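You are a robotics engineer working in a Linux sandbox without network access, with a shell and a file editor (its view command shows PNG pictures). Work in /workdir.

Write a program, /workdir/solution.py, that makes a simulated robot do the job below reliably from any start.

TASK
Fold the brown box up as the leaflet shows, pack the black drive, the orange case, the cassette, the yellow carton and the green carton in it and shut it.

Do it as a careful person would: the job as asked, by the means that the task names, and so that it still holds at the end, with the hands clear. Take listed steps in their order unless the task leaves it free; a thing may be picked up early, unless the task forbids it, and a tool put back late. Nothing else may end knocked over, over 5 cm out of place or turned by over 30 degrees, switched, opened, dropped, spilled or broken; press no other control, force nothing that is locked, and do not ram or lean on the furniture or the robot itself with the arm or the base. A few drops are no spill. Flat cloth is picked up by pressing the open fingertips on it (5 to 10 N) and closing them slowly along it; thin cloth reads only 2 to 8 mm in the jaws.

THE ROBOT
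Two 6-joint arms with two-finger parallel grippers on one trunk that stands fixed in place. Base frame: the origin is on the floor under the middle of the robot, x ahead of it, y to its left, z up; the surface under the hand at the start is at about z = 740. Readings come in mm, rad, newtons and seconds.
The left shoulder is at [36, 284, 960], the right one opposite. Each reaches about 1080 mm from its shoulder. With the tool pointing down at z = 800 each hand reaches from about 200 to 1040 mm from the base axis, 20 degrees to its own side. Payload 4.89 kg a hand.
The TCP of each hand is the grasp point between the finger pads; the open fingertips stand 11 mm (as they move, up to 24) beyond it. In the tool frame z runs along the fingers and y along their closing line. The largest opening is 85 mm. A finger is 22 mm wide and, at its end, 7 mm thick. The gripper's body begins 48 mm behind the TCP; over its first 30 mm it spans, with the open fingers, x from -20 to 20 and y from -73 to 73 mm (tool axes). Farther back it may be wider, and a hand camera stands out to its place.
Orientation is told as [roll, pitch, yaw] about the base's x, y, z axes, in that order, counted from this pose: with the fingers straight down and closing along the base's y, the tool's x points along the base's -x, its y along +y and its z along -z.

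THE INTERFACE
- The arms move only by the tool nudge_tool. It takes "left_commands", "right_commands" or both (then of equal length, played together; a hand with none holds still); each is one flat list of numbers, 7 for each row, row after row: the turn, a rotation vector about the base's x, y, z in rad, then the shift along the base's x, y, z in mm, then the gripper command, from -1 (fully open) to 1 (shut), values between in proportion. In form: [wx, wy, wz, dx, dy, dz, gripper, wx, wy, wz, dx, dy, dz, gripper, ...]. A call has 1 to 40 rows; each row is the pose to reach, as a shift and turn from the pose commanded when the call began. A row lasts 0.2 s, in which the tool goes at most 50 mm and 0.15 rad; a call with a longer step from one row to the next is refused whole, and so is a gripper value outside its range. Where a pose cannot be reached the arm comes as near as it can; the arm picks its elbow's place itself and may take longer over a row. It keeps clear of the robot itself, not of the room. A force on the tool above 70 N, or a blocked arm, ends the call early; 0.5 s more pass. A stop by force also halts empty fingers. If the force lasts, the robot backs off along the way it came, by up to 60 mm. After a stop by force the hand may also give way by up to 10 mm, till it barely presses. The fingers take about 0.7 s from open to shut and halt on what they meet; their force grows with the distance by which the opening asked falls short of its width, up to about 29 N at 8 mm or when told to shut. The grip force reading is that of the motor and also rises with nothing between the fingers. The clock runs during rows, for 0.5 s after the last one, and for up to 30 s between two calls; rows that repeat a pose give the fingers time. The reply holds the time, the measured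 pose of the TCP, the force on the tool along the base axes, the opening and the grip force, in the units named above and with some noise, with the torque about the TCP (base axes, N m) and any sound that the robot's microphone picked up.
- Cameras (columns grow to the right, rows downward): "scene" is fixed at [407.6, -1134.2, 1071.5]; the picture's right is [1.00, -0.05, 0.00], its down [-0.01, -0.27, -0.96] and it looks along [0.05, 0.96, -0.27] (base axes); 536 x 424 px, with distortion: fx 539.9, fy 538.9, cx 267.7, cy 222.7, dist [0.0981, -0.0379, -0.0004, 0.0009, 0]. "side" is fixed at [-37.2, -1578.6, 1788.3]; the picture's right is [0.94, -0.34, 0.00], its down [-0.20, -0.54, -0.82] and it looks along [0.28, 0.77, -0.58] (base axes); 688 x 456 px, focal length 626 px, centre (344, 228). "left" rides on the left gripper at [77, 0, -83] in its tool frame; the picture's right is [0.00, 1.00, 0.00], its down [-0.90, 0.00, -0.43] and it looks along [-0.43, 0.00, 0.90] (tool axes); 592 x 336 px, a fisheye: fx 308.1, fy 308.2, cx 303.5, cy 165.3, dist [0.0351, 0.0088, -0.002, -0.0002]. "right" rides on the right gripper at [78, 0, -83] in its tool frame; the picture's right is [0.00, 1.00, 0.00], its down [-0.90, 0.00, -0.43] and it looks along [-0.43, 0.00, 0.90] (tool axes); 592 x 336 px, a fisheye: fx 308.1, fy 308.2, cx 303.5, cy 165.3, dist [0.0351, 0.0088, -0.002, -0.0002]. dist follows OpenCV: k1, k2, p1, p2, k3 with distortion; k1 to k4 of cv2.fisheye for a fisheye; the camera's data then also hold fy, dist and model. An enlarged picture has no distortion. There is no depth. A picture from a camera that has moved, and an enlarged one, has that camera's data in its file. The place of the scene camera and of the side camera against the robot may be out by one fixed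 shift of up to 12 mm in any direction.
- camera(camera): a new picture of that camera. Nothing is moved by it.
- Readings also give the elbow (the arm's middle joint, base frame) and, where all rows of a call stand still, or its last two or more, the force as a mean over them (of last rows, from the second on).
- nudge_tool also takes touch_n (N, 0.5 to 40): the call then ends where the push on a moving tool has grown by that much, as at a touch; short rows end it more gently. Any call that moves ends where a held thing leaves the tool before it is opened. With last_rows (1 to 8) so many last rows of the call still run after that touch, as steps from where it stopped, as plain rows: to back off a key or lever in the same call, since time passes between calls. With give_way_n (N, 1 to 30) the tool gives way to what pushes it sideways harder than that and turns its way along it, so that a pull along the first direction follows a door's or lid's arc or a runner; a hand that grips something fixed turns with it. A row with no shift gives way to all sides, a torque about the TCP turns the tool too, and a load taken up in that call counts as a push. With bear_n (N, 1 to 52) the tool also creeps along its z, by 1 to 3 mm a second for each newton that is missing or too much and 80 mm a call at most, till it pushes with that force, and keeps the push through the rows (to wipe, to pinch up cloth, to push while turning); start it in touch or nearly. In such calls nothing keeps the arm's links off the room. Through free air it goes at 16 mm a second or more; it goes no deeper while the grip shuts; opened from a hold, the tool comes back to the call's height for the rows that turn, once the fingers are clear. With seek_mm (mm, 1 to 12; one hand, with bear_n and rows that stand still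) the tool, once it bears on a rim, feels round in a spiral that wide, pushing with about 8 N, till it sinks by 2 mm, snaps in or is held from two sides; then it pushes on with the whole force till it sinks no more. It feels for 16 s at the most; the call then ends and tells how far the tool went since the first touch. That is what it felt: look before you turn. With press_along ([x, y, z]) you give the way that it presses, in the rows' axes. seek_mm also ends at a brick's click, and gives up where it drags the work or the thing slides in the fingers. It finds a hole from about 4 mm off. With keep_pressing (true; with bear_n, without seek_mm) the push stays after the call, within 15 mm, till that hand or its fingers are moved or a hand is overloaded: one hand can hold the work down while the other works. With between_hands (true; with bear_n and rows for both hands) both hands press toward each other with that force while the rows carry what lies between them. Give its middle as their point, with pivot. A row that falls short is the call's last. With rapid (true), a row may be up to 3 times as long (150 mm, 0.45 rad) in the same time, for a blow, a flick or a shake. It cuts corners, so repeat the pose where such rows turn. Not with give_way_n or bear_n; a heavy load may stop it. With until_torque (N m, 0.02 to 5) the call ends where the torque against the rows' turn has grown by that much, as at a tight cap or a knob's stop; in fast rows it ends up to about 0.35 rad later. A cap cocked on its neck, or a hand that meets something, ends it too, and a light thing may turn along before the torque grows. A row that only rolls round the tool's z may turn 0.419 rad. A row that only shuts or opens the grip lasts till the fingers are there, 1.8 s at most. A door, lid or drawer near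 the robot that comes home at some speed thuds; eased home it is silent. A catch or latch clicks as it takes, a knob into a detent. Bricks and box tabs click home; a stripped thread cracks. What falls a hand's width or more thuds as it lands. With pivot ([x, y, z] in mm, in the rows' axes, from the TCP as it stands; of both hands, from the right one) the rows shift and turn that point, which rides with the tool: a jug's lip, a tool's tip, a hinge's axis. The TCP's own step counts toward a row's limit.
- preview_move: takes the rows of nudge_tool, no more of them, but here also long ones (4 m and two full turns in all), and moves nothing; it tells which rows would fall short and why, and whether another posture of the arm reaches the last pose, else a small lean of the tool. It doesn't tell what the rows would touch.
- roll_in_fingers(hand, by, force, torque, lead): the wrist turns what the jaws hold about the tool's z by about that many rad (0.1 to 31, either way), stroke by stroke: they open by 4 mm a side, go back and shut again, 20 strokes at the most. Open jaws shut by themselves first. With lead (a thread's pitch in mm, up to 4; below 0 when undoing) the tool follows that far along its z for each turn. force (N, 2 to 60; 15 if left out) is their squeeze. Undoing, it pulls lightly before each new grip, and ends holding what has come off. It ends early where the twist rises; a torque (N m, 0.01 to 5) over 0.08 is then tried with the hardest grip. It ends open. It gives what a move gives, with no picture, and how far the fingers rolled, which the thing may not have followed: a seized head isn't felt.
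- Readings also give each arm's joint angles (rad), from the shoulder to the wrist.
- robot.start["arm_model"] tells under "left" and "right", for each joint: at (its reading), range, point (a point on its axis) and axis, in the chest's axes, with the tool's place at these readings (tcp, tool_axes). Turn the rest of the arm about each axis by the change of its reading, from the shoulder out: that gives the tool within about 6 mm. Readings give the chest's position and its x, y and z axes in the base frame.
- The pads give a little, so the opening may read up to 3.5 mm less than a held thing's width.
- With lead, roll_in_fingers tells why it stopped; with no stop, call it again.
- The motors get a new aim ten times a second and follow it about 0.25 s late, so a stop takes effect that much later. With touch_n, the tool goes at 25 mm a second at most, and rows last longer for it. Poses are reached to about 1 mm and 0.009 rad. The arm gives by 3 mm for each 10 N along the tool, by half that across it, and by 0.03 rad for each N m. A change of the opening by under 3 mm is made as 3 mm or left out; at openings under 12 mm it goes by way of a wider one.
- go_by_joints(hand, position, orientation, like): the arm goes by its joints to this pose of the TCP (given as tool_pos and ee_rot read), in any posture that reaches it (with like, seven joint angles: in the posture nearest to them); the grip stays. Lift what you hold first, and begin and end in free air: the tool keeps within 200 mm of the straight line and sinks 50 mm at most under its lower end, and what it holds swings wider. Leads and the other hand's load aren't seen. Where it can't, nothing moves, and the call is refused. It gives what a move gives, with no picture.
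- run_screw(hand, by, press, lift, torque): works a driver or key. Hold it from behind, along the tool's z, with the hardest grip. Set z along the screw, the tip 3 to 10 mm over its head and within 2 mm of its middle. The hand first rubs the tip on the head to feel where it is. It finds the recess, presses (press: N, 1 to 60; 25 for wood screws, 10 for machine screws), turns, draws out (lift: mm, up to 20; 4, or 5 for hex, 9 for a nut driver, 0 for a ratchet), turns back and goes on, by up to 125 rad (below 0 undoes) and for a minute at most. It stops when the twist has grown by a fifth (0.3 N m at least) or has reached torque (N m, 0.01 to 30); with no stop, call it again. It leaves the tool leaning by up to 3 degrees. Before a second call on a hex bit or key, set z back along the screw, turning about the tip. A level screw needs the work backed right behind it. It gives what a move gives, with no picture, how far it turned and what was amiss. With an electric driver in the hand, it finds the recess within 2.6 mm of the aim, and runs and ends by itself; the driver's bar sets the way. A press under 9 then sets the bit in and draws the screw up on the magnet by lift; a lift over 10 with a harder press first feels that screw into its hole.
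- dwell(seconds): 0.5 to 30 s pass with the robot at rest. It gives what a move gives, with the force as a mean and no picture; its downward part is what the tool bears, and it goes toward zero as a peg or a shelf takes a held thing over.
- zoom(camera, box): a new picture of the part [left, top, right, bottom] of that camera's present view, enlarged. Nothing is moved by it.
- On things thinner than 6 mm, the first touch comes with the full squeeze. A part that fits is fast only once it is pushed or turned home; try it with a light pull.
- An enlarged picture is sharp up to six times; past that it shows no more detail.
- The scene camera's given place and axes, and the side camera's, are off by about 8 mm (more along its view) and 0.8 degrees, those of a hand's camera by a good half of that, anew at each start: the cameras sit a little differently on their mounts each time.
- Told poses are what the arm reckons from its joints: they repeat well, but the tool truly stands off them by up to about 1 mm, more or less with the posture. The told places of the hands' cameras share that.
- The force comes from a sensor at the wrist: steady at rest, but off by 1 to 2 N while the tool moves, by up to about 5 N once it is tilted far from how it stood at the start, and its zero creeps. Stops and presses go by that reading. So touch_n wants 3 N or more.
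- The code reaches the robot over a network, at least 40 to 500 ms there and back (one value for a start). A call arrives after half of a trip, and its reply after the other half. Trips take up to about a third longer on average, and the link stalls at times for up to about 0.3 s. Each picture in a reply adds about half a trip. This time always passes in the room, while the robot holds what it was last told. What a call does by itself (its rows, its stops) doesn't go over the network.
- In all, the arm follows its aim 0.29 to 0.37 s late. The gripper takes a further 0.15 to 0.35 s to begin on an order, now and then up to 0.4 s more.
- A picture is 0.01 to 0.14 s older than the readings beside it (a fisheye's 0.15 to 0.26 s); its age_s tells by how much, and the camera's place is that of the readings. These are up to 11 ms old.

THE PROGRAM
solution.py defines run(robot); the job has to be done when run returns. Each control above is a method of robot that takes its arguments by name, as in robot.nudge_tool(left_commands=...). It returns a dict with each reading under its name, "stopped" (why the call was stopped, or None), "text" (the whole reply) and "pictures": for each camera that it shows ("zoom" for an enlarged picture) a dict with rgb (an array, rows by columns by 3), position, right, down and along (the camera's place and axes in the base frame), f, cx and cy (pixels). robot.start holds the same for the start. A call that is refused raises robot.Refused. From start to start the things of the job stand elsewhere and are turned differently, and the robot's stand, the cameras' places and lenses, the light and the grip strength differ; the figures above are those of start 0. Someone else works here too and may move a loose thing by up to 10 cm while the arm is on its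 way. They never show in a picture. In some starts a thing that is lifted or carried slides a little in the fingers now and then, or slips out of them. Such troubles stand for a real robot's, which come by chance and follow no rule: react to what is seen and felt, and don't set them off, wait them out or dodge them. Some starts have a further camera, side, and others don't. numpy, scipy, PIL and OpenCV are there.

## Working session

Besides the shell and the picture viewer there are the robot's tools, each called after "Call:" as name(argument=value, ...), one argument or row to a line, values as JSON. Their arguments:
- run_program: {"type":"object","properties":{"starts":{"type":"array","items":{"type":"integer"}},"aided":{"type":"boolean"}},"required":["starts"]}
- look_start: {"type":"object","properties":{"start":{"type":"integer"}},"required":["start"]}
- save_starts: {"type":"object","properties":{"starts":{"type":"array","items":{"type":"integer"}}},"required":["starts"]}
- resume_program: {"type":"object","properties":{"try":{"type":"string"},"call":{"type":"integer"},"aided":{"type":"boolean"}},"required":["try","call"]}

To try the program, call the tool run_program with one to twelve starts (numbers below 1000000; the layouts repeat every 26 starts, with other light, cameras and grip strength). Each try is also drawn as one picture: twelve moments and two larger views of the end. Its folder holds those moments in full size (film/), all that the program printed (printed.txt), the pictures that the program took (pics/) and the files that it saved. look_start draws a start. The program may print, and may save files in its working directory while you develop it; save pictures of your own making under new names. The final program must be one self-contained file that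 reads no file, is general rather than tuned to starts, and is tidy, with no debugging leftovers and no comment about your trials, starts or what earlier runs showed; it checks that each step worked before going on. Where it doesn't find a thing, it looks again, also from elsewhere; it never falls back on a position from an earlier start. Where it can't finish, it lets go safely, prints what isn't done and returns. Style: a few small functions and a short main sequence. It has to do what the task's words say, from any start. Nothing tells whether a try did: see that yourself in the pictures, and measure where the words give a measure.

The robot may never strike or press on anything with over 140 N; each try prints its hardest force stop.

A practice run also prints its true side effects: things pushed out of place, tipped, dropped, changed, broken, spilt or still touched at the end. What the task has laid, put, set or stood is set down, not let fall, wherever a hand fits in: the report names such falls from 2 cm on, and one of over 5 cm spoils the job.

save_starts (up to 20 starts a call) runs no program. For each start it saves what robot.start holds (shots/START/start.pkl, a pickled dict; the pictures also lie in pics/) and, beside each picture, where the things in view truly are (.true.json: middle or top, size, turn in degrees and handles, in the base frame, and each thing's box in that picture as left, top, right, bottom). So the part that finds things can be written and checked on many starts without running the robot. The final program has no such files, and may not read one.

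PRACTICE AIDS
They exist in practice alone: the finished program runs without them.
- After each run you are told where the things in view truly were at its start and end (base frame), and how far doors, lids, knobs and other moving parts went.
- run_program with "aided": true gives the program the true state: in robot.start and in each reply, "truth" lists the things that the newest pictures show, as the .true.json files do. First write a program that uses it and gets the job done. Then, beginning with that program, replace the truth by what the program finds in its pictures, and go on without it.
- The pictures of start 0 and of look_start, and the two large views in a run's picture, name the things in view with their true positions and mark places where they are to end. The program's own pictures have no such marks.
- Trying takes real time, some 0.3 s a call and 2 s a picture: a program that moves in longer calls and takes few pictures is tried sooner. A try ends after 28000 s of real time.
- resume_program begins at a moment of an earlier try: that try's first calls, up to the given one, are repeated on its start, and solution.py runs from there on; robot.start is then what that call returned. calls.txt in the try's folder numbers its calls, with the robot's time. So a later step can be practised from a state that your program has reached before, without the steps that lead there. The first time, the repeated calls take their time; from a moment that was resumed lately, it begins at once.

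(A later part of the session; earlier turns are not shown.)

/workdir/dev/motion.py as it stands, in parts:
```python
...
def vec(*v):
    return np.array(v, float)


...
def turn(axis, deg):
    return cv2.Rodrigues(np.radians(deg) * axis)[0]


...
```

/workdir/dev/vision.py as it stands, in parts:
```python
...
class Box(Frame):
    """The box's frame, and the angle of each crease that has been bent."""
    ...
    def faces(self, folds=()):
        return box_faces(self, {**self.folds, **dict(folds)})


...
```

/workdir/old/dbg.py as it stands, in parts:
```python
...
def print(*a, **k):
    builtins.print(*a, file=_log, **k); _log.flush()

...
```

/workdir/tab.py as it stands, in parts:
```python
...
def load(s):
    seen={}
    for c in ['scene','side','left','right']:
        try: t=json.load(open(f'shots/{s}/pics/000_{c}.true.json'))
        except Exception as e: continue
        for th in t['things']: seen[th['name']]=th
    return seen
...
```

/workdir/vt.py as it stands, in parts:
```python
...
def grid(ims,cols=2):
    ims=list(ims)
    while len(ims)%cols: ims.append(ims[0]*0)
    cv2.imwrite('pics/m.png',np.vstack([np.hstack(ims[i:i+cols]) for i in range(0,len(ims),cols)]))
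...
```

```bash
cd /workdir && cat dev/fold.py && cat dev/dbg.py && cat dev/main_fold.py
```

```text
# ---------------------------------------------------------------- getting ready

def park(rig, B, h):
    rig.travel(h, B.pose(330 * OWN_SIDE[h] + vec(0, 0, 290), leaning(unit(OWN_SIDE[h] - X), 0)))


def survey(rig):
    """Find the flat blank, and use views of it from several sides to correct the hand cameras' places."""
    for h in HANDS:
        rig.lift(h, 60)
    rig.travel('left', Pose(vec(480, 280, TABLE + 330), leaning(-X, 0), 0))
    for x, y in ((490, -280), (620, -280), (400, -280), (490, -450), (490, -100)):
        score, place = spot_box(look(rig, 'right', vec(x, y, TABLE + 450)), {})
        if score > 0.6:
            break
    else:
        raise Unfinished('the flat box is not to be seen')
    B, views = Box(*place), []
    for h, plan in (('right', ((0, 55), (-70, 0), (-210, -90))), ('left', ((-50, -55), (-20, 0), (50, 90)))):
        for y, side in plan:
            views.append(look(rig, h, B.world((0, y, 310)), B.R @ turn(Z, -side) @ -X))
        park(rig, B, h)

    def model(p):
        rig.mount['left'][:], rig.mount['right'][:] = p[3:9], p[9:]
        return box_faces(Frame(*p[:3]), {})

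    p, share = fit(views, [v.cardness() for v in views], model, [*place] + [0] * 12,
                   [15, 15, 4] + [4, 4, 4, 0.5, 0.5, 0.5] * 2, (16, 10, 6, 4, 3))
    B.place(*p[:3])
    return B, views, share


def free_room(B, views):
    """How much bare table there is beside the blank: on the near and the far side, behind it and before it."""
    x, y = np.mgrid[-230:230:2.0, -420:280:2.0]
    grid = B.world(np.dstack([x, y, 0 * x]))
    taken = np.zeros(x.shape, bool)
    for view in views:
        rough = cv2.morphologyEx(view.light, cv2.MORPH_GRADIENT, np.ones((3, 3))) / view.white().mean()
        rough[view.own_fingers() | (cv2.dilate(view.cover(B.faces()), np.ones((13, 13))) > 0)] = 0
        taken |= pick(rough, view.project(grid), 0) > 0.12
    beside, ahead = taken & (y > -300) & (y < 150), taken & (abs(x) < 50)
    return [np.r_[d[zone & (d > -15)], 80].min() for d, zone in
            ((-x - 147, beside), (x - 147, beside), (-y - 343, ahead), (y - 197, ahead))]


def make_room(rig, B, views):
    """Slide the blank a little where the fingers would not fit between it and its neighbours."""
    near, far, behind, before = free_room(B, views)
    shift = np.clip(vec(min(max(0, 30 - near), far - 36), min(max(0, 28 - behind), before - 28), 0), -32, 32)
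    if np.linalg.norm(shift) > 4:
        rig.travel('right', B.pose(vec(0, -60, 8), leaning(-X, 0), 85))
        rig.bear('right', 9, -Z, 8)
        rig.move('right', rig.aim['right'].shifted(B.R @ shift), speed=30, bear_n=9)
        rig.lift('right')
        B.o += B.R @ shift


# ---------------------------------------------------------------- folding

class Crease:
    """A fold line through (x, y) on the blank, whose panel points along `out` when flat."""

    def __init__(self, x, y, out):
        self.o, self.out = vec(x, y, T), out

    def along(self, deg):
        return self.out * np.cos(np.radians(deg)) + Z * np.sin(np.radians(deg))

    def at(self, deg, r, off=0.0):
        """The point r from the crease on the panel folded by `deg`, and `off` beyond its outer face's side."""
        return self.o + r * self.along(deg) + off * self.along(deg - 90)


FRONT, RIM, BACK, FLAP = Crease(0, 86.5, Y), Crease(0, 141, Y), Crease(0, -86.5, -Y), Crease(0, -301, -Y)


def until(rig, h, what, act, done, tries=3):
    """Do `act` till `done` confirms it."""
    for _ in range(tries):
        try:
            act()
        except Snag:
            rig.lift(h, 60)
        if done():
            return
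    raise Unfinished(what)


def hold(rig, B, h, y, lean=20):
    """Pin the card to the table with shut fingers, so that it can't slide while the other hand works."""
    rig.travel(h, B.pose(vec(0, y, 7), leaning(OWN_SIDE[h], lean), at=(11, 0, 0)))
    rig.bear(h, 35, -Z, 6, keep_pressing=True)


def pad(B, c, cam, p, lean, gap):
    """The pose with the tip of the outer finger's pad at p, facing the crease; the wrist leans outwards."""
    R = axes(-c.along(90 - lean), cam)
    return B.pose(p, R, gap, at=(0, np.sign(R[:, 1] @ c.out) * gap / 2, 0))


def prise(rig, B, h, c, width, cam):
    """Press a pad against a flat panel's edge and swing the edge up along its arc; True if the edge came along."""
    def outside(z):
        return pad(B, c, cam, c.at(0, width + 7) + (z - T) * Z, 3, 85)

    rig.travel(h, outside(4), rest=2)
    free = rig.force(h)
    rig.move(h, outside(-2.5), speed=8, rest=3)
    rig.move(h, rig.aim[h].shifted(Z * 0.3 * ((rig.force(h) - free)[2] - 1.5)))
    rig.bear(h, 16, B.R @ -c.out, 12)
    start, r = rig.aim[h], width - 4.5
    rig.move(h, *[start.shifted(B.R @ (c.at(a, r) - c.at(0, r))) for a in range(5, 71, 5)], speed=35, rest=2)
    carried = np.linalg.norm(rig.force(h) - free) > 3.5
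    rig.move(h, rig.aim[h].shifted(B.R @ (c.at(40, width + 12) - c.at(70, r))), speed=60)
    rig.resync(h)
    return carried


def push_over(rig, B, h, c, width, cam, angle):
    """Push a raised panel almost flat the other way, so that it springs back no further than upright."""
    def on(a):
        p = c.at(a, width, T) - 9 * c.along(75) if a < 75 else c.at(a, width - 9, T)
        return pad(B, c, cam, p, 15, 40)

    first = on(max(21, angle - 12)).shifted(B.R @ c.out * 6)
    rig.move(h, first.shifted(Z * 15), first, speed=100)
    rig.move(h, *map(on, np.linspace(max(25, angle - 8), 163, 16)), speed=70, rest=24)
    rig.move(h, *map(on, np.linspace(163, 70, 6)), speed=120)


def stand_up(rig, B, h, name, c, width, cam, check):
    """Crease a panel so that it stands upright by itself; `check` looks at the box and gives the panel's angle."""
    def act():
        angle = B.folds.get(name, 0)
        if angle > 15:
            rig.travel(h, pad(B, c, cam, c.at(0, width + 8) + 70 * Z, 15, 40))
        elif not any(prise(rig, B, h, c, width, cam) for _ in range(2)):
            return
        push_over(rig, B, h, c, width, cam, max(angle, 33))

    until(rig, h, f'the {name} does not stand', act, lambda: check() > 80, 4)


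def fold_sides(rig, B):
    def check(*watch):
        see(rig, B, 'right', (0, -190, 300), -Y, 14, watch)
        return B.folds[watch[0]] if watch else None

    see(rig, B, 'right', (0, -190, 300), -Y, 14)
    hold(rig, B, 'left', 45)
    for s in (1, -1):
        B.folds.update({('ear', s, e): -25 for e in (-1, 1)})
        stand_up(rig, B, 'right', ('side', s), Crease(96.5 * s, -40, s * X), 51, -Y, lambda: check(('side', s)))
    rig.lift('left')


def fold_ears(rig, B, h, check):
    """Sweep each ear at this hand's end inwards, then squeeze it towards its side wall to set the crease."""
    end = int(OWN_SIDE[h][1])

    def sweep(s):
        def at(x, y, gap, z=22):
            return B.pose(vec(s * x, end * y, z), leaning(OWN_SIDE[h], 0), gap)

        rig.travel(h, at(152, 124, 0))
        rig.move(h, at(100, 124, 0), at(80, 118, 0), at(66, 109, 0), speed=70)
        rig.move(h, at(94, 109, 56), speed=40, rest=1)
        rig.move(h, at(94, 56, 56), speed=70)
        rig.move(h, at(86.5, 56, 25), speed=20, rest=26)
        rig.move(h, at(94, 66, 56), at(94, 112, 56), at(94, 118, 56, 100), speed=120)

    def turned_in(name):
        check(name)
        if B.folds[name] > 30:
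            B.folds[name] = 88
        return B.folds[name] > 30

    for s in (1, -1):
        until(rig, h, 'an ear does not stay in', lambda: sweep(s), lambda: turned_in(('ear', s, end)))


def roll_in(rig, B):
    """Scoop the front wall upright and close the fingers on it, turning the inner wall down inside it."""
    def outer(y, z, lean, gap=85):
        return pad(B, FRONT, -X, vec(-10, y, z), lean, gap)

    def inner(y, z, lean):
        return outer(88, z - (88 - y) * np.tan(np.radians(lean)), lean, (88 - y) / np.cos(np.radians(lean)))

    rig.travel('left', outer(165, 70, 25), outer(150, 35, 25), outer(135, 10, 25))
    rig.move('left', outer(118, 22, 25), outer(106, 33, 28), outer(88, 39, 30), speed=70)
    for y, z, lean in ((43, 65, 30), (48, 49, 20), (54, 37, 10), (63, 27, 3), (71, 22, 0), (78.5, 21, 0)):
        rig.move('left', inner(y, z, lean), speed=30, rest=1)


def lock_tabs(rig, B):
    """Press on the doubled wall, which the left hand holds upright, till its tabs snap into the base."""
    R = leaning(-Y, 22)
    rig.lift('right', 70)
    rig.move('right', B.pose(vec(76, 40, 85), R), B.pose(vec(76, 83, 75), R), B.pose(vec(76, 83, 66), R), speed=100)
    for force in (20, 35, 48):
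        rig.bear('right', force, -Z, 8, keep_pressing=True)
    rig.move('left', rig.aim['left'].shifted(0, 30), rest=5)
    rig.lift('right', 30)
    rig.move('right', B.pose(vec(60, -20, 120), R), B.pose(vec(0, -120, 140), R))
    rig.lift('left', 100)


def fold_front(rig, B):
    def check(*watch):
        see(rig, B, 'left', (20, 120, 300), -X, 0, watch)

    def inner_bend():
        check('inner')
        return B.folds['inner'] + B.folds['rim']

    def raised():
        check('front')
        return B.folds['front'] > 15

    def roll():
        hold(rig, B, 'right', -45)
        roll_in(rig, B)
        lock_tabs(rig, B)

    def locked():
        B.folds.update(rim=90, inner=90)
        check('front')
        return B.folds['front'] > 80

    rig.travel('left', B.pose(vec(0, 170, 150), leaning(Y, 0)))
    hold(rig, B, 'right', -45)
    check()
    fold_ears(rig, B, 'left', check)
    B.folds['rim'] = 12
    stand_up(rig, B, 'left', 'inner', RIM, 53, -X, inner_bend)
    until(rig, 'left', 'the front wall does not rise', lambda: prise(rig, B, 'left', FRONT, 58.5, -X), raised, 4)
    rig.lift('right')
    until(rig, 'left', 'the front wall does not lock', roll, locked)


def raise_lid(rig, B):
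    """Pinch the raised flap and swing the lid up, to crease the back wall; then let the lid down to rest."""
    def pinch(a, lean, gap=0):
        return B.pose(BACK.at(a, 213) + 18.6 * BACK.along(90 + lean), axes(-BACK.along(90 + lean), -X), gap)

    def behind(y, z, gap):
        return pad(B, FLAP, -X, vec(0, y, z), 0, gap)

    rig.travel('right', behind(-350, 10, 50))
    rig.move('right', behind(-332, 16, 50), behind(-318, 20, 40), behind(-302.5, 20, 30), speed=70)
    rig.move('right', pinch(0, 0), speed=40, rest=4)
    rig.move('right', *[pinch(a, a * 0.45) for a in range(6, 73, 6)], speed=120, rest=15)
    rig.move('right', *[pinch(a, a - 40) for a in (60, 45, 34)], speed=120)
    rig.move('right', pinch(34, -6, 50), speed=40, rest=3)
    rig.lift('right', 60)


def fold_back(rig, B):
    def check(*watch):
        see(rig, B, 'right', (20, -225, 320), -X, 0, watch)
        return B.folds[watch[0]] if watch else None

    hold(rig, B, 'left', 45, 10)
    check()
    fold_ears(rig, B, 'right', check)
    rig.travel('right', B.pose(vec(0, -380, 150), leaning(-Y, 0)))
    rig.lift('left')
    hold(rig, B, 'left', -155)
    for s in (1, -1):
        stand_up(rig, B, 'right', ('wing', s), Crease(92 * s, -245, s * X), 43, -Y, lambda: check(('wing', s)))
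    until(rig, 'right', 'the flap does not rise', lambda: prise(rig, B, 'right', FLAP, 42, -X), lambda: check('flap') > 18, 4)
    rig.lift('left')
    hold(rig, B, 'left', 55, 12)
    B.folds.update(flap=48, lid=0)
    until(rig, 'right', 'the lid does not rise', lambda: raise_lid(rig, B), lambda: check('back') > 15)
    rig.lift('left')
    park(rig, B, 'right')


# ---- development hooks
import sys, pickle
np.set_printoptions(precision=1, suppress=True, linewidth=200)
_log = open('log.txt', 'w')
def note(*a):
    print(*a, file=_log); _log.flush()
G = {'truth': [], 'B': None, 'n': 0}
NAMES = {'front wall': 'front', 'wall top': 'rim', 'inner wall': 'inner', 'back wall': 'back', 'lid': 'lid', 'lid flap': 'flap'}
for _s, _w in ((1, 'left'), (-1, 'right')):
    NAMES.update({f'{_w} side': ('side', _s), f'{_w} lid wing': ('wing', _s), f'{_w} front ear': ('ear', _s, 1), f'{_w} back ear': ('ear', _s, -1)})
def short(n):
    return n[:2] if isinstance(n, str) else n[0][0] + ''.join('+' if k > 0 else '-' for k in n[1:])
def true_folds():
    return {NAMES[t['name'][10:]]: t['now'] for t in G['truth'] if 'now' in t}
def true_thing(name):
    return next((t for t in G['truth'] if t['name'] == name), None)
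def compare(B, tag=''):
    G['B'] = B; t, f = true_thing('brown box'), true_folds()
    err = vec(*(B.R.T @ (B.o - t['centre']))[:2], B.yaw - (t['yaw'] % 360 - 180)) if t else '?'
    note(f'  SEE#{G["n"]} {tag} at {B.o[:2]} {B.yaw:.1f} err {err}', ' '.join(f"{short(n)}={a:.0f}/{f.get(n, float('nan')):.0f}" for n, a in B.folds.items()))
class Spy:
    def __init__(self, robot):
        self.robot, self.start, self.Refused = robot, robot.start, robot.Refused
    def __getattr__(self, name):
        def call(**kw):
            r = getattr(self.robot, name)(**kw); G['n'] += 1
            G['truth'] = r.get('truth', G['truth'])
            if r.get('stopped'): note('    STOP', r['stopped'][:150])
            for line in r['text'].split('\n'):
                if 'click' in line or 'thud' in line or 'short' in line: note('    HEARD', line[:150])
            return r
        return call
_init, _move, _track, _fit = Rig.__init__, Rig.move, track_box, fit
def _new_init(self, robot):
    _init(self, Spy(robot)); G['rig'] = self
def _new_move(self, h, *a, **k):
    f = sys._getframe(1)
    while f.f_code.co_name in ('travel', 'lift', 'bear', 'look'): f = f.f_back
    try:
        return _move(self, h, *a, **k)
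    finally:
        m, B = self.measured(h), G['B'] or Frame(0, 0, 0)
        now = true_folds(); last = G.setdefault('last', {})
        changed = ' '.join(f'{short(n)}={v:.0f}' for n, v in now.items() if abs(v - last.get(n, 0)) > 2.5)
        last.update({n: v for n, v in now.items() if abs(v - last.get(n, 0)) > 2.5})
        off = np.linalg.norm(m.p - self.aim[h].p)
        note(f"#{G['n']} {self.now['t']:.0f}s {f.f_code.co_name} {h[0].upper()} {B.local(m.p + m.R[:, 2] * tip_len(m.gap))} F{self.force(h) @ B.R} g{m.gap:.0f} {changed}" + (f' OFF {off:.0f}' if off > 7 else '') + G.pop('extra', ''))
        pickle.dump(({k: v.tolist() for k, v in self.mount.items()}, [*B.o[:2], B.yaw], getattr(B, 'folds', {}), {k: v.gap for k, v in self.aim.items()}), open(f'state{G["n"]}.pkl', 'wb')) if G.get('save') and G['B'] else None
def fit(*a, **k):
    p, G['share'] = _fit(*a, **k)
    return p, G['share']
def track_box(view, B, watch):
    before = ([*B.o[:2], B.yaw], dict(B.folds), watch, view.mount.tolist())
    ok = _track(view, B, watch)
    G.setdefault('tracks', []).append((G['n'], before, true_thing('brown box'), true_folds(), {k: v.tolist() for k, v in G['rig'].mount.items()}, [*B.o[:2], B.yaw], dict(B.folds)))
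    pickle.dump(G['tracks'], open('tracks.pkl', 'wb'))
    compare(B, f"{G['share']:.2f} {[short(w) for w in watch]}")
    return ok
Rig.__init__, Rig.move = _new_init, _new_move

def run(robot):
    rig = Rig(robot)
    B, views, share = survey(rig)
    note('survey', share, rig.mount, free_room(B, views)); compare(B)
    make_room(rig, B, views)
    fold_sides(rig, B)
    fold_front(rig, B)
    fold_back(rig, B)
```

```bash
cd /workdir && cat old/e3.py && cat vt.py && cat tab.py
```

```text
BACK = Crease((0, -86.5, T), -Y, Z)
def lid_at(wall, bend, l, off=T):
    return BACK.at(wall, 51.5) + l * BACK.along(wall + bend) + off * BACK.along(wall + bend - 90)

def finish_back(rig, B):
    h = 'right'
    Q = lambda a, lean, gap=0: B.pose(BACK.at(a, 213.5) + 18.6 * BACK.along(90 + lean), axes(-BACK.along(90 + lean), -X), gap)
    rig.move(**{h: [Q(80, 40), Q(88, 48)]}, speed=120, rest=15); say(rig, B, 'up', [h])
    rig.move(**{h: [Q(a, a - 40) for a in (75, 60, 45, 36)]}, speed=120); say(rig, B, 'down', [h])
    rig.move(**{h: [Q(36, -4, 50)]}, speed=40, rest=3); say(rig, B, 'open', [h])
    rig.move(**{h: [Q(36, -4, 50).shifted(Z * 50)]}); say(rig, B, 'free', [h])

def stop(rig, B, h, x, z=35, lean=25):
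    """Stand the shut fingers against the outside of the front or the back wall."""
    R, o = leaning(h, lean), own(h)
    P = lambda y, z: B.pose(x * X + y * o + z * Z, R, at=(-11, 0, 0))
    rig.move(**{h: [P(115, 110), P(100, z)]})
    rig.move(**{h: [P(88.5, z)]}, speed=30); say(rig, B, 'stop', [h])

def bring_lid(rig, B):
    h = 'right'
    P = lambda wall, bend, lean: B.pose(lid_at(wall, bend, 140) + 55 * X, leaning(h, lean), at=(-11, 0, 0))
    first = P(12, 0, 45)
    rig.move(**{h: [first.shifted(B.R @ vec(0, -90, 130)), first.shifted(B.R @ vec(0, -60, 60)), first]}); say(rig, B, 'under', [h])
    for step in ([(a, 0, 45) for a in (25, 40, 55)], [(70, 0, 40), (80, 0, 35), (90, 0, 30)], [(90, 15, 30), (90, 30, 28)], [(90, 40, 26), (90, 50, 25)]):
        rig.move(**{h: [P(*s) for s in step]}, speed=120); say(rig, B, f'lid {step[-1]}')
    shot(rig, 'left', 'lid50')
    rig.move(left=[rig.aim['left'].shifted(B.R @ vec(0, 60, 40)), B.pose(vec(-35, 150, 150), axes(-Z, -X), 85)])
    rig.move(**{h: [P(90, 60, 25), P(90, 70, 25)]}, speed=80); say(rig, B, 'lid 70')
    shot(rig, 'left', 'lid70')

def tuck(rig, B):
    h = 'left'
    def V(theta, gamma=None, z=None, l=106):
        inner, fold = lid_at(90, 90 - theta, l), lid_at(90, 90 - theta, 163, 0)
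        if z is None:
            outer = fold + 43.6 * vec(0, np.cos(np.radians(gamma)), -np.sin(np.radians(gamma)))
        else:
            outer = vec(0, gamma, z)
        d = outer - inner
        return B.pose(outer - 35 * X, axes(np.cross(d, X), -X), min(85, np.linalg.norm(d)), at=(0, min(85, np.linalg.norm(d)) / 2, 0))
    first = V(20, 112, 92, l=120)
    rig.move(**{h: [first.shifted(Z * 40), first]}, speed=100); say(rig, B, 'on lid')
    rig.move(right=[rig.aim['right'].shifted(B.R @ vec(0, -20, 40))]); say(rig, B, 'right off')
    stop(rig, B, 'right', -35, 40, 15)
    shot(rig, h, 'V')
    for g in ((46,), (56, 66), (78, 90)):
        rig.move(**{h: [V(20, a) for a in g]}, speed=40, rest=1); say(rig, B, f'flap {g[-1]}')
    shot(rig, h, 'bent')
    for t in (16, 12, 8):
        rig.move(**{h: [V(t, 72 + (16 - t) * 0.35, 61)]}, speed=30, rest=1); say(rig, B, f'theta {t}')
    shot(rig, h, 'in')
    rig.move(**{h: [V(8, 95, 66)]}, speed=30, rest=1); say(rig, B, 'opened')
    rig.move(**{h: [rig.aim[h].shifted(Z * 40)]}, speed=40, rest=1); say(rig, B, 'lifted')
    shot(rig, h, 'free')
    R = axes(-Z, -X)
    rig.move(**{h: [B.pose(vec(0, 55, 110), R)]}, rest=2)
    rig.move(**{h: [B.pose(vec(0, 55, 53), R)]}, speed=30, rest=5); say(rig, B, 'pressed')
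    rig.move(**{h: [B.pose(vec(0, 55, 130), R)]}, right=[rig.aim['right'].shifted(B.R @ vec(0, -40, 0)), rig.aim['right'].shifted(B.R @ vec(0, -60, 120))], speed=60, rest=5); say(rig, B, 'done')

def run(robot):
    rig = Rig(robot); B = truth_box(robot.start)
    rig.aim['right'].gap = 0
    finish_back(rig, B)
    shot(rig,'right','rest')
    lift_off(rig, 'left', 110)
    rig.move(left=[B.pose(vec(55, 120, 130), leaning('left', 25))])
    B = truth_box(rig.now)
    stop(rig, B, 'left', 55)
    bring_lid(rig, B)
    tuck(rig, truth_box(rig.now))
    snap(rig,B,'end',at=(0,0,40),half=200)
import numpy as np, cv2, json, sys, glob
exec(open('dev/motion.py').read()); exec(open('dev/vision.py').read()); exec(open('dev/fold.py').read())
from lib import loadpic
def overlay(v,faces,scale=2,pts=None):
    im=cv2.resize(v.data['rgb'][:,:,::-1],None,fx=scale,fy=scale,interpolation=cv2.INTER_CUBIC)
    for Q in faces:
        uv=(v.project(Q)+.5)*scale-.5
        cv2.polylines(im,[np.round(uv*16).astype(np.int32)],True,(255,0,0),1,cv2.LINE_AA,4)
    if pts is not None:
        for p in pts: cv2.circle(im,tuple(int(k) for k in np.round(((p+.5)*scale-.5)*16)),24,(0,0,255),-1,cv2.LINE_AA,4)
    return im
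def grid(ims,cols=2):
    ims=list(ims)
    while len(ims)%cols: ims.append(ims[0]*0)
    cv2.imwrite('pics/m.png',np.vstack([np.hstack(ims[i:i+cols]) for i in range(0,len(ims),cols)]))
np.set_printoptions(precision=2,suppress=True,linewidth=170)
import pickle, json, numpy as np
def load(s):
    seen={}
    for c in ['scene','side','left','right']:
        try: t=json.load(open(f'shots/{s}/pics/000_{c}.true.json'))
        except Exception as e: continue
        for th in t['things']: seen[th['name']]=th
    return seen
if __name__=='__main__':
  names=set()
  for s in range(26):
    d=pickle.load(open(f'shots/{s}/start.pkl','rb'))
    seen=load(s); names|=set(seen)
    f=lambda n:(f"{seen[n]['centre'][0]:.0f},{seen[n]['centre'][1]:.0f},{seen[n]['yaw']:.0f}" if n in seen else '-')
    print(s,'side' in d['pictures'],'box',f('brown box'),'green',f('green carton'),'leaf',f('box leaflet'),'aud',f('audio lead tray'),'scene',d['pictures']['scene']['position'].round())
  print(sorted(names))
  parts={}
  for s in range(26):
    seen=load(s); b=seen['brown box']; a=np.radians(b['yaw']+180); R=np.array([[np.cos(a),np.sin(a),0],[-np.sin(a),np.cos(a),0],[0,0,1]]); c=np.array(b['centre']); c[2]=740
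    for n,t in seen.items():
        if n.startswith('brown box ') and 'pivot' in t:
            parts.setdefault(n,[]).append(np.r_[R@(t['centre']-c),R@(t['pivot']-c),R@t['axis'],R@(t['handles'][0]-c) if 'handles' in t else [0,0,0],t['shut_open']])
  np.set_printoptions(precision=1,suppress=True,linewidth=200)
  for n,v in parts.items(): print(n[10:].ljust(16),len(v),np.mean(v,0))
```

```bash
cd /workdir && cat dev/m_map.py && python3 -c "
from tab import load
import json
for n,t in load(0).items():
    if not n.startswith('brown box '): print(n,{k:v for k,v in t.items() if k not in('name','box')})
"; ls; ls runs | tail -20
```

```text
def run(robot):
    rig = Rig(robot)
    first = True
    for h, ys in (('right', range(-600, -39, 40)), ('left', range(-320, 401, 60))):
        o = 'left' if h == 'right' else 'right'
        rig.travel(o, Pose(vec(400, 650 * OWN_SIDE[o][1], 1150), leaning(-X, 0), 0))
        rig.travel(h, Pose(vec(450, 250 * OWN_SIDE[h][1], 1000), leaning(OWN_SIDE[h], 0), 85))
        for lean, z, cam in ((0, 752, OWN_SIDE[h]), (15, 765, OWN_SIDE[h]), (-12, 752, OWN_SIDE[h]), (0, 790, OWN_SIDE[h]), (0, 752, -X)):
            out = []
            for y in ys:
                R = axes(-Z + X * np.tan(np.radians(lean)), cam)
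                xs = list(range(400, 119, -10))
                rows = [float(v) for x in xs for v in Pose(vec(x, y, z), R, 85).row_from(rig.aim[h])]
                t = robot.preview_move(**{h + '_commands': rows})['text']
                if first: note(t[:900]); first = False
                m = re.search(r'rows? (\d+)', t)
                out.append(f'{y}:{xs[int(m.group(1)) - 1] + 10}' if m and 'short' in t else f'{y}:ok')
            note(h, lean, z, cam, ' '.join(out))
brown box {'centre': [410.0, -282.0, 741.0], 'size': [193.0, 173.0, 3.0], 'yaw': 157.0, 'tilt': 0, 'foot_top_z': [740.0, 743.0]}
black drive {'centre': [498.0, 90.0, 752.0], 'size': [46.0, 78.0, 17.0], 'yaw': -87.0, 'tilt': 0, 'foot_top_z': [744.0, 761.0]}
orange case {'centre': [510.0, 8.0, 752.0], 'size': [40.0, 54.0, 17.0], 'yaw': -95.0, 'tilt': 0, 'foot_top_z': [744.0, 761.0]}
cassette {'centre': [360.0, 12.0, 752.0], 'size': [50.0, 72.0, 17.0], 'yaw': -88.0, 'tilt': 0, 'foot_top_z': [744.0, 761.0]}
yellow carton {'centre': [360.0, 95.0, 757.0], 'size': [27.0, 68.0, 27.0], 'yaw': -94.0, 'tilt': 0, 'foot_top_z': [744.0, 771.0]}
green carton {'centre': [436.0, 30.0, 757.0], 'size': [27.0, 68.0, 27.0], 'yaw': 2.0, 'tilt': 0, 'foot_top_z': [744.0, 771.0]}
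box leaflet {'centre': [735.0, -479.0, 873.0], 'size': [420.0, 193.0, 265.0], 'yaw': -84.0, 'tilt': 0, 'foot_top_z': [740.0, 1005.0]}
green audio plug {'centre': [741.0, 184.0, 751.0], 'size': [13.0, 13.0, 50.0], 'yaw': 90.0, 'tilt': 90, 'foot_top_z': [744.0, 758.0]}
red audio plug {'centre': [741.0, 228.0, 751.0], 'size': [13.0, 13.0, 50.0], 'yaw': 90.0, 'tilt': 90, 'foot_top_z': [744.0, 758.0]}
blue audio plug {'centre': [691.0, 248.0, 751.0], 'size': [13.0, 13.0, 50.0], 'yaw': 90.0, 'tilt': 90, 'foot_top_z': [744.0, 757.0]}
green audio lead {'centre': [611.0, 174.0, 746.0], 'corners': [[534.0, 183.0, 746.0], [535.0, 162.0, 746.0], [718.0, 184.0, 750.0], [718.0, 184.0, 750.0]], 'top_z': 750.0}
audio lead tray {'centre': [650.0, 238.0, 745.0], 'size': [190.0, 270.0, 11.0], 'yaw': -90.0, 'tilt': 0, 'foot_top_z': [740.0, 751.0]}
red audio lead {'centre': [611.0, 218.0, 746.0], 'corners': [[534.0, 227.0, 746.0], [535.0, 206.0, 746.0], [718.0, 228.0, 750.0], [718.0, 228.0, 750.0]], 'top_z': 750.0}
dev
lib.py
mk.sh
mont.py
old
pics
runs
shots
show.sh
solution.py
start0
t1.py
t2.py
tab.py
vt.py
014_start7
015_start7
016_start7
017_start7
018_start7
019_start7
020_start7
021_start7
022_start7
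023_start7
024_start7
025_start1
025_start2
025_start25
025_start8
026_start17
026_start2
026_start4
026_start6
027_start4
```

View /workdir/start0/pics/000_side.png

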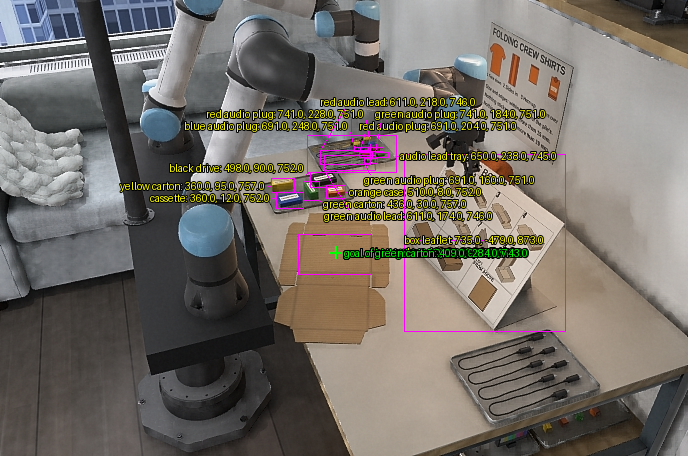

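```bash
cd /workdir && cat > plot_lay.py <<'E'
exec(open('vt.py').read())
from tab import load
def rect(t):
    a=t['yaw']; R=turn(Z,a); sx,sy=t['size'][:2]
    return np.array([t['centre']+R@vec(i*sx/2,j*sy/2,0) for i,j in((-1,-1),(1,-1),(1,1),(-1,1))])
def px(P): # x up, y left
    P=np.array(P); return np.round(np.c_[(450-P[:,1])*.24,(950-P[:,0])*.24]*16).astype(np.int32)
def draw(s,B2=None):
    T_=load(s); im=np.full((220,290,3),255,np.uint8)
    b=T_['brown box']; B=Box(b['centre'][0],b['centre'][1],b['yaw']%360-180)
    for f in B.faces(): cv2.fillPoly(im,[px(f)],(120,170,210),cv2.LINE_AA,4)
    if B2:
        for f in B2.faces(): cv2.polylines(im,[px(f)],True,(0,120,0),1,cv2.LINE_AA,4)
    for n,t in T_.items():
        if n.startswith('brown') or 'size' not in t: continue
        cv2.polylines(im,[px(rect(t))],True,(255,0,0) if 'leaflet' in n else (0,0,0),1,cv2.LINE_AA,4)
    lim=[(270,-600),(300,-560),(320,-520),(330,-480),(340,-420),(330,-360),(320,-320),(300,-280),(270,-240),(240,-200),(240,160)]
    cv2.polylines(im,[px(lim)],False,(0,0,255),1,cv2.LINE_AA,4)
    cv2.polylines(im,[px([(60+925*np.cos(a),420+925*np.sin(a)) for a in np.linspace(-1.4,0,30)])],False,(255,0,255),1,cv2.LINE_AA,4)
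    cv2.putText(im,str(s),(5,20),0,.7,(0,0,0),2); cv2.rectangle(im,(0,0),(289,219),(0,0,0))
    return im
if __name__=='__main__':
    grid([draw(s) for s in range(26)],5)
E
python3 plot_lay.py
```

```text
(no output)
```

View /workdir/pics/m.png

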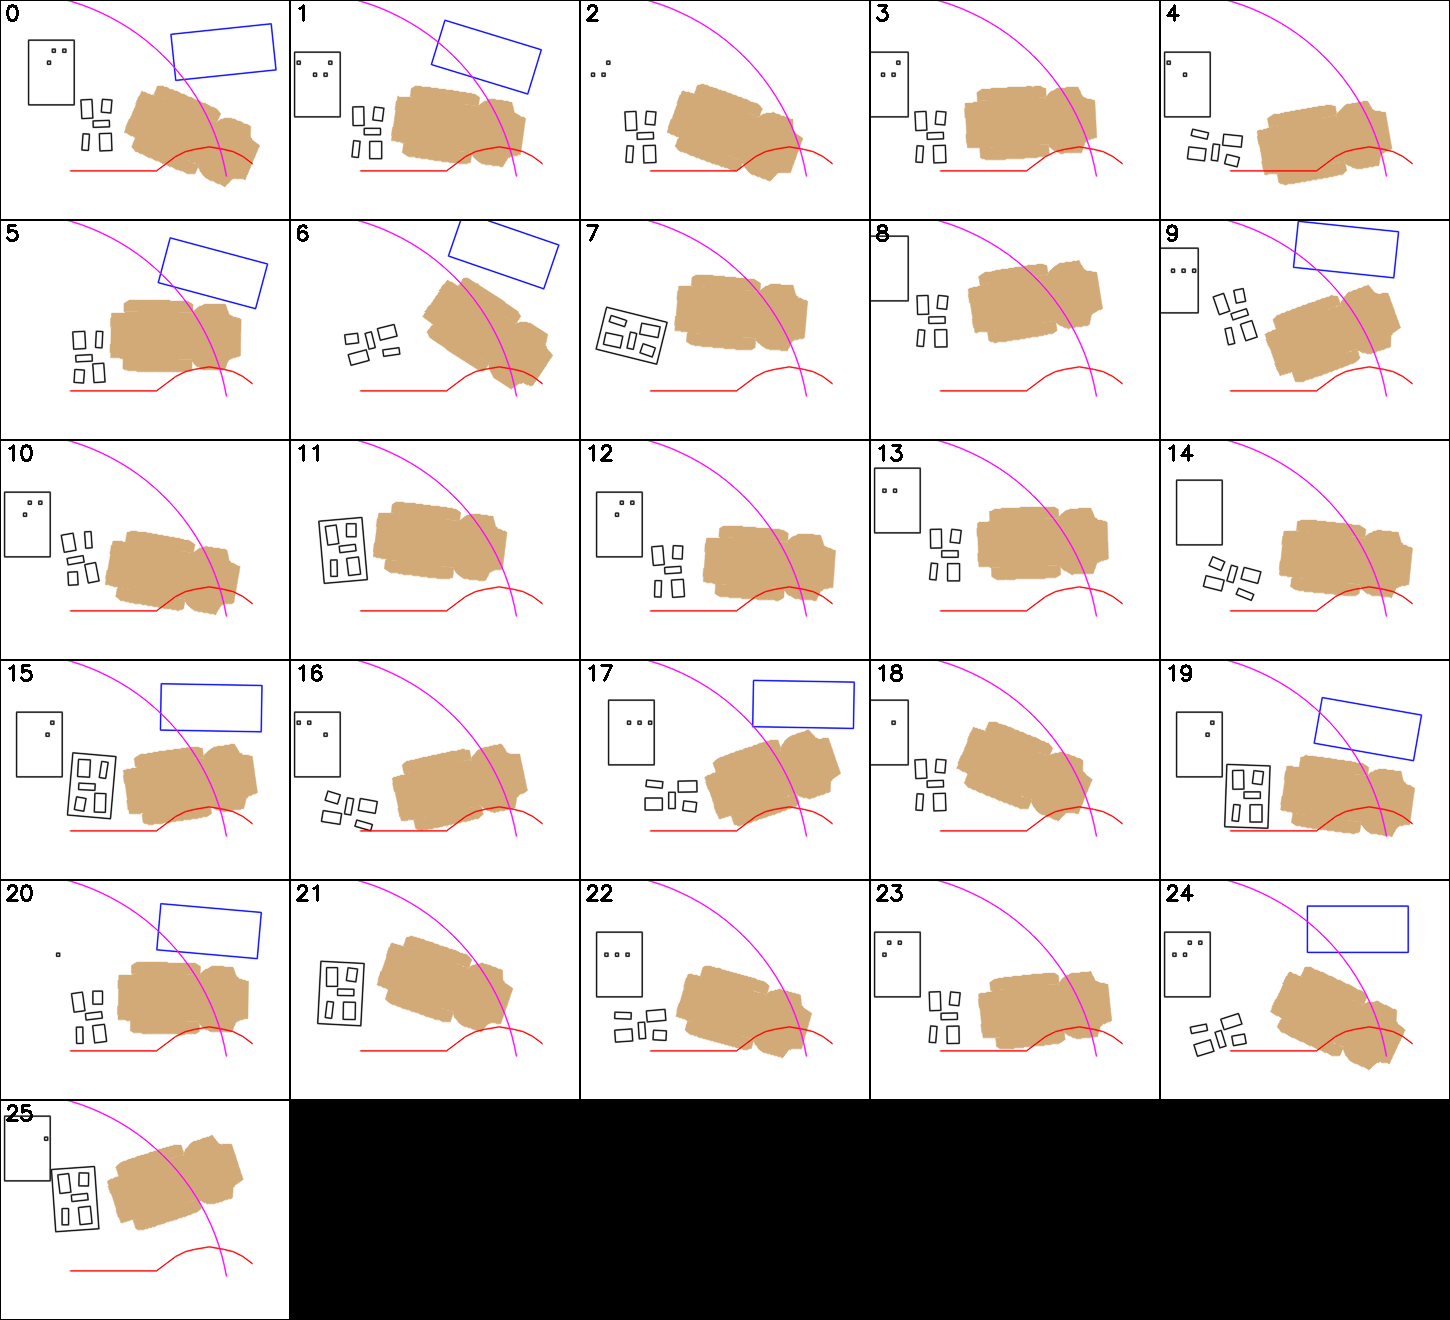

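```bash
cd /workdir && head -c 1200 runs/027_start4/log.txt; echo; for s in 2 4 6 17; do echo == $s; grep -h "survey\|make_room" -A1 runs/026_start$s/log.txt | cut -c1-260 | head -12; grep -h HEARD runs/026_start$s/log.txt | cut -c1-200 | sort | uniq -c | head -5; done; ls runs/026_start4; grep -h -o "[a-z ,]*reach[^\"]\{0,140\}" runs/026_start*/calls.txt | head -5; cat lib.py
```

```text
#2 4s run L [399.9 649.9 386. ] F[ 0.2 -0.3 -0.2] g0 
#3 7s run R [ 449.3 -249.7  249.1] F[ 0.  -0.2  0.2] g85 
right hand would fall short: row 15, 16, 17, 18, 19, 20, 21, 22, 23, 24, 25, 26, 27, 28, 29 (row 15: the arm would meet the robot's body; short by 12.0 mm and 0.0 rad; another posture of the arm reaches the last pose)
right 0 752 [-0. -1. -0.] -600:270 -560:300 -520:320 -480:330 -440:340 -400:340 -360:330 -320:320 -280:300 -240:270 -200:240 -160:240 -120:240 -80:240 -40:240
right 15 765 [-0. -1. -0.] -600:340 -560:370 -520:390 -480:400 -440:410 -400:410 -360:400 -320:390 -280:370 -240:340 -200:300 -160:250 -120:250 -80:250 -40:250
right -12 752 [-0. -1. -0.] -600:220 -560:250 -520:270 -480:280 -440:290 -400:290 -360:280 -320:270 -280:250 -240:230 -200:230 -160:230 -120:230 -80:230 -40:230
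right 0 790 [-0. -1. -0.] -600:260 -560:290 -520:310 -480:320 -440:330 -400:330 -360:320 -320:310 -280:290 -240:260 -200:220 -160:220 -120:220 -80:220 -40:220
right 0 752 [-1. -0. -0.] -600:270 -560:300 -520:320 -480:330 -440:340 -400:340 -360:330 -320:320 -280:300 -240:270 -200:230 -160:180 -120:180 -80:180 -40:180
#4 32s run R [ 399.9 -650.5  385.4] F[-0.1  0.  -0.5] g0 
#5 35s run L [
== 2
#2 2s survey L [672.6 375.2 373. ] F[ 0.2 -0.6 -0.2] g85 
#3 4s survey R [553.5 -88.7 326.7] F[ 0.1  0.2 -1.3] g85 
#4 6s survey L [479.5 280.1 305.5] F[ 0.3 -0.6 -0.1] g0 
#5 9s survey R [ 513.6 -279.9  319.6] F[-0.9  0.1 -1.2] g0 
#7 12s survey R [ 424.7 -148.2  180.1] F[ 1.   0.4 -0.2] g0 
#9 16s survey R [ 415.8 -199.2  179.4] F[-0.5  0.8 -1. ] g0 
#11 19s survey R [ 352.4 -299.8  179.7] F[ 0.2  0.7 -1.1] g0 
#13 22s park R [ 301.1 -433.1  289.6] F[ 1.1  0.5 -1.3] g0 
#14 26s survey L [ 420.3 -159.1  179.8] F[ 1.9 -1.3 -0.5] g0 
#16 29s survey L [ 433.9 -152.7  179.6] F[-0.9 -1.5 -0.1] g0 
#18 33s survey L [ 428.7 -100.8  179.5] F[-2.7 -0.8  0.1] g0 
#20 36s park L [537.6 182.9 290.2] F[ 0.4 -0.3 -0.4] g0 
      1     HEARD heard: click, click
== 4
#2 3s survey L [502.5 453.3 338.2] F[-0.4  0.1 -0.1] g85 
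#3 4s survey R [559.2 -40.7 362.3] F[ 0.  -0.3 -0.2] g85 
#4 6s survey L [479.8 279.5 305.9] F[ 0.2  0.  -0.1] g0 
#5 9s survey R [ 514.2 -279.5  320.2] F[-0.6 -1.9  0.5] g0 
#7 12s survey R [ 367.2 -176.7  180.7] F[-0.4 -1.4 -0.6] g0 
#9 16s survey R [ 385.6 -225.   180.6] F[-0.2 -1.1  0.7] g0 
#11 20s survey R [ 380.2 -344.2  180.7] F[0.1 0.4 0.6] g0 
#13 23s park R [ 402.5 -485.8  290.7] F[-0.1 -0.1 -0.1] g0 
#14 27s survey L [ 368.6 -188.7  179.8] F[-0.5 -1.   0.5] g0 
#16 31s survey L [ 377.1 -176.   180.1] F[ 0.1  0.3 -0.4] g0 
#18 35s survey L [ 346.9 -134.2  180.4] F[ 1.   0.5 -0.8] g0 
#20 38s park L [299.1 165.5 289.8] F[-0.2 -0.6  0.2] g0 
      3     HEARD right hand out of reach, approached as far as the arm can: row 3 (row 3: the arm would meet the robot's body; short by 3.0 mm and 0.0 rad)
      3     HEARD right hand out of reach, approached as far as the arm can: row 3 (row 3: the arm would meet the robot's body; short by 4.0 mm and 0.0 rad)
      2     HEARD right hand out of reach, approached as far as the arm can: row 4 (row 4: the arm would meet the robot's body; short by 4.0 mm and 0.0 rad)
      1     HEARD right hand out of reach, approached as far as the arm can: row 7 (row 7: the arm would meet the robot's body; short by 26.0 mm and 0.0 rad)
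      1     HEARD right hand out of reach, approached as far as the arm can: row 7 (row 7: the arm would meet the robot's body; short by 27.0 mm and 0.0 rad)
== 6
#2 3s survey L [598.9 241.3 389.1] F[-0.1  0.1  0.3] g85 
#3 5s survey R [ 681.4 -393.8  313.1] F[-0.4 -0.2  0.1] g85 
#4 7s survey L [480.  280.2 305.5] F[-0.2 -0.4  0.3] g0 
#5 9s survey R [ 513.7 -280.9  320.2] F[-0.4  0.  -0.7] g0 
#7 14s survey R [ 512.3 -344.   180.6] F[0.5 0.1 1.6] g0 
#9 18s survey R [ 492.6 -392.5  180.4] F[ 0.1 -0.1  0.4] g0 
#11 23s survey R [ 409.4 -477.1  180. ] F[ 0.4 -0.5 -2.2] g0 
#13 26s park R [ 331.3 -597.4  290. ] F[0.1 0.2 0.1] g0 
--
#14 30s survey L [ 503.4 -329.9  183.6] F[-0.6 -0.2  0.7] g0  OFF 24
    HEARD left hand out of reach, approached as far as the arm can: row 2 (row 2: joint 3 at its end (1 is at the shoulder); short by 3.0 mm and 0.122 rad)
#16 32s survey L [ 503.1 -328.9  183.7] F[-0.3  0.   0.5] g0  OFF 35
      1     HEARD left hand out of reach, approached as far as the arm can: row 13 (row 13: joint 3 at its end (1 is at the shoulder); short by 13.0 mm and 0.14 rad)
      1     HEARD left hand out of reach, approached as far as the arm can: row 15 (row 15: joint 3 at its end (1 is at the shoulder); short by 24.0 mm and 0.017 rad)
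      1     HEARD left hand out of reach, approached as far as the arm can: row 2 (row 2: joint 3 at its end (1 is at the shoulder); short by 2.0 mm and 0.105 rad)
      1     HEARD left hand out of reach, approached as far as the arm can: row 2 (row 2: joint 3 at its end (1 is at the shoulder); short by 3.0 mm and 0.122 rad)
      1     HEARD left hand out of reach, approached as far as the arm can: row 5 (row 5: joint 3 at its end (1 is at the shoulder); short by 7.0 mm and 0.105 rad)
== 17
#2 3s survey L [593.9 137.5 359.3] F[-0.3 -0.4 -0.5] g85 
#3 5s survey R [ 593.6 -435.1  376.2] F[-0.3 -0.5  0.3] g85 
#4 7s survey L [479.7 279.7 306.3] F[ 0.4 -0.6  0.5] g0 
#5 10s survey R [ 512.9 -280.   320.5] F[-0.5 -0.2  1.3] g0 
#7 13s survey R [ 458.7 -299.2  180.4] F[ 0.1 -0.9  1.1] g0 
#9 17s survey R [ 484.1 -344.7  180.4] F[-0.1 -0.3  0.9] g0 
#11 22s survey R [ 497.7 -462.6  179.9] F[-0.3 -0.3 -0.3] g0 
#13 26s park R [ 541.9 -598.8  290.1] F[-0.6 -0.4  0.4] g0 
#14 30s survey L [ 461.7 -310.3  180.4] F[ 1.4 -1.9  1. ] g0 
#16 34s survey L [ 468.1 -296.7  180.3] F[ 0.9 -0.4  0.8] g0 
    HEARD left hand out of reach, approached as far as the arm can: row 6 (row 6: joint 3 at its end (1 is at the shoulder); short by 3.0 mm and 0.14 rad)
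#18 37s survey L [ 451.5 -281.   180. ] F[ 1.2 -0.1  0.1] g0  OFF 30
      1     HEARD left hand out of reach, approached as far as the arm can: row 6 (row 6: joint 3 at its end (1 is at the shoulder); short by 3.0 mm and 0.14 rad)
calls.txt
film
film.png
log.txt
pics
printed.txt
solution.py
tracks.pkl
import json, numpy as np, cv2
def loadpic(f):
    c=json.load(open(f[:-4]+'.json'))
    c={k:(np.array(v) if isinstance(v,list) else v) for k,v in c.items()}
    c['rgb']=cv2.imread(f)[:,:,::-1].copy(); return c
def project(c,P):
    P=np.asarray(P,float)-c['position']
    x,y,z=P@c['right'],P@c['down'],P@c['along']
    m=c.get('model')
    if m=='fisheye':
        r=np.hypot(x,y)+1e-9; t=np.arctan2(r,z); k=c['dist']; t2=t*t
        s=t*(1+t2*(k[0]+t2*(k[1]+t2*(k[2]+t2*k[3]))))/r
        u,v=x*s,y*s
    else:
        u,v=x/z,y/z
        if m=='radial':
            k1,k2,p1,p2,k3=c['dist']; r2=u*u+v*v; s=1+r2*(k1+r2*(k2+r2*k3))
            u,v=u*s+2*p1*u*v+p2*(r2+2*u*u),v*s+p1*(r2+2*v*v)+2*p2*u*v
    return np.stack([c['cx']+c['f']*u,c['cy']+c.get('fy',c['f'])*v],-1)
def rect(c,ctr,yaw,xr,yr,z,s):
    # image: columns = box y (from +y left to -y right), rows = box x (+x up)
    ys=np.arange(yr[1],yr[0],-1/s); xs=np.arange(xr[1],xr[0],-1/s)
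    X,Y=np.meshgrid(xs,ys,indexing='ij'); a=np.radians(yaw)
    P=np.stack([ctr[0]+X*np.cos(a)-Y*np.sin(a),ctr[1]+X*np.sin(a)+Y*np.cos(a),X*0+z],-1)
    uv=project(c,P).astype(np.float32)
    return cv2.remap(c['rgb'],uv[...,0],uv[...,1],cv2.INTER_CUBIC)
```

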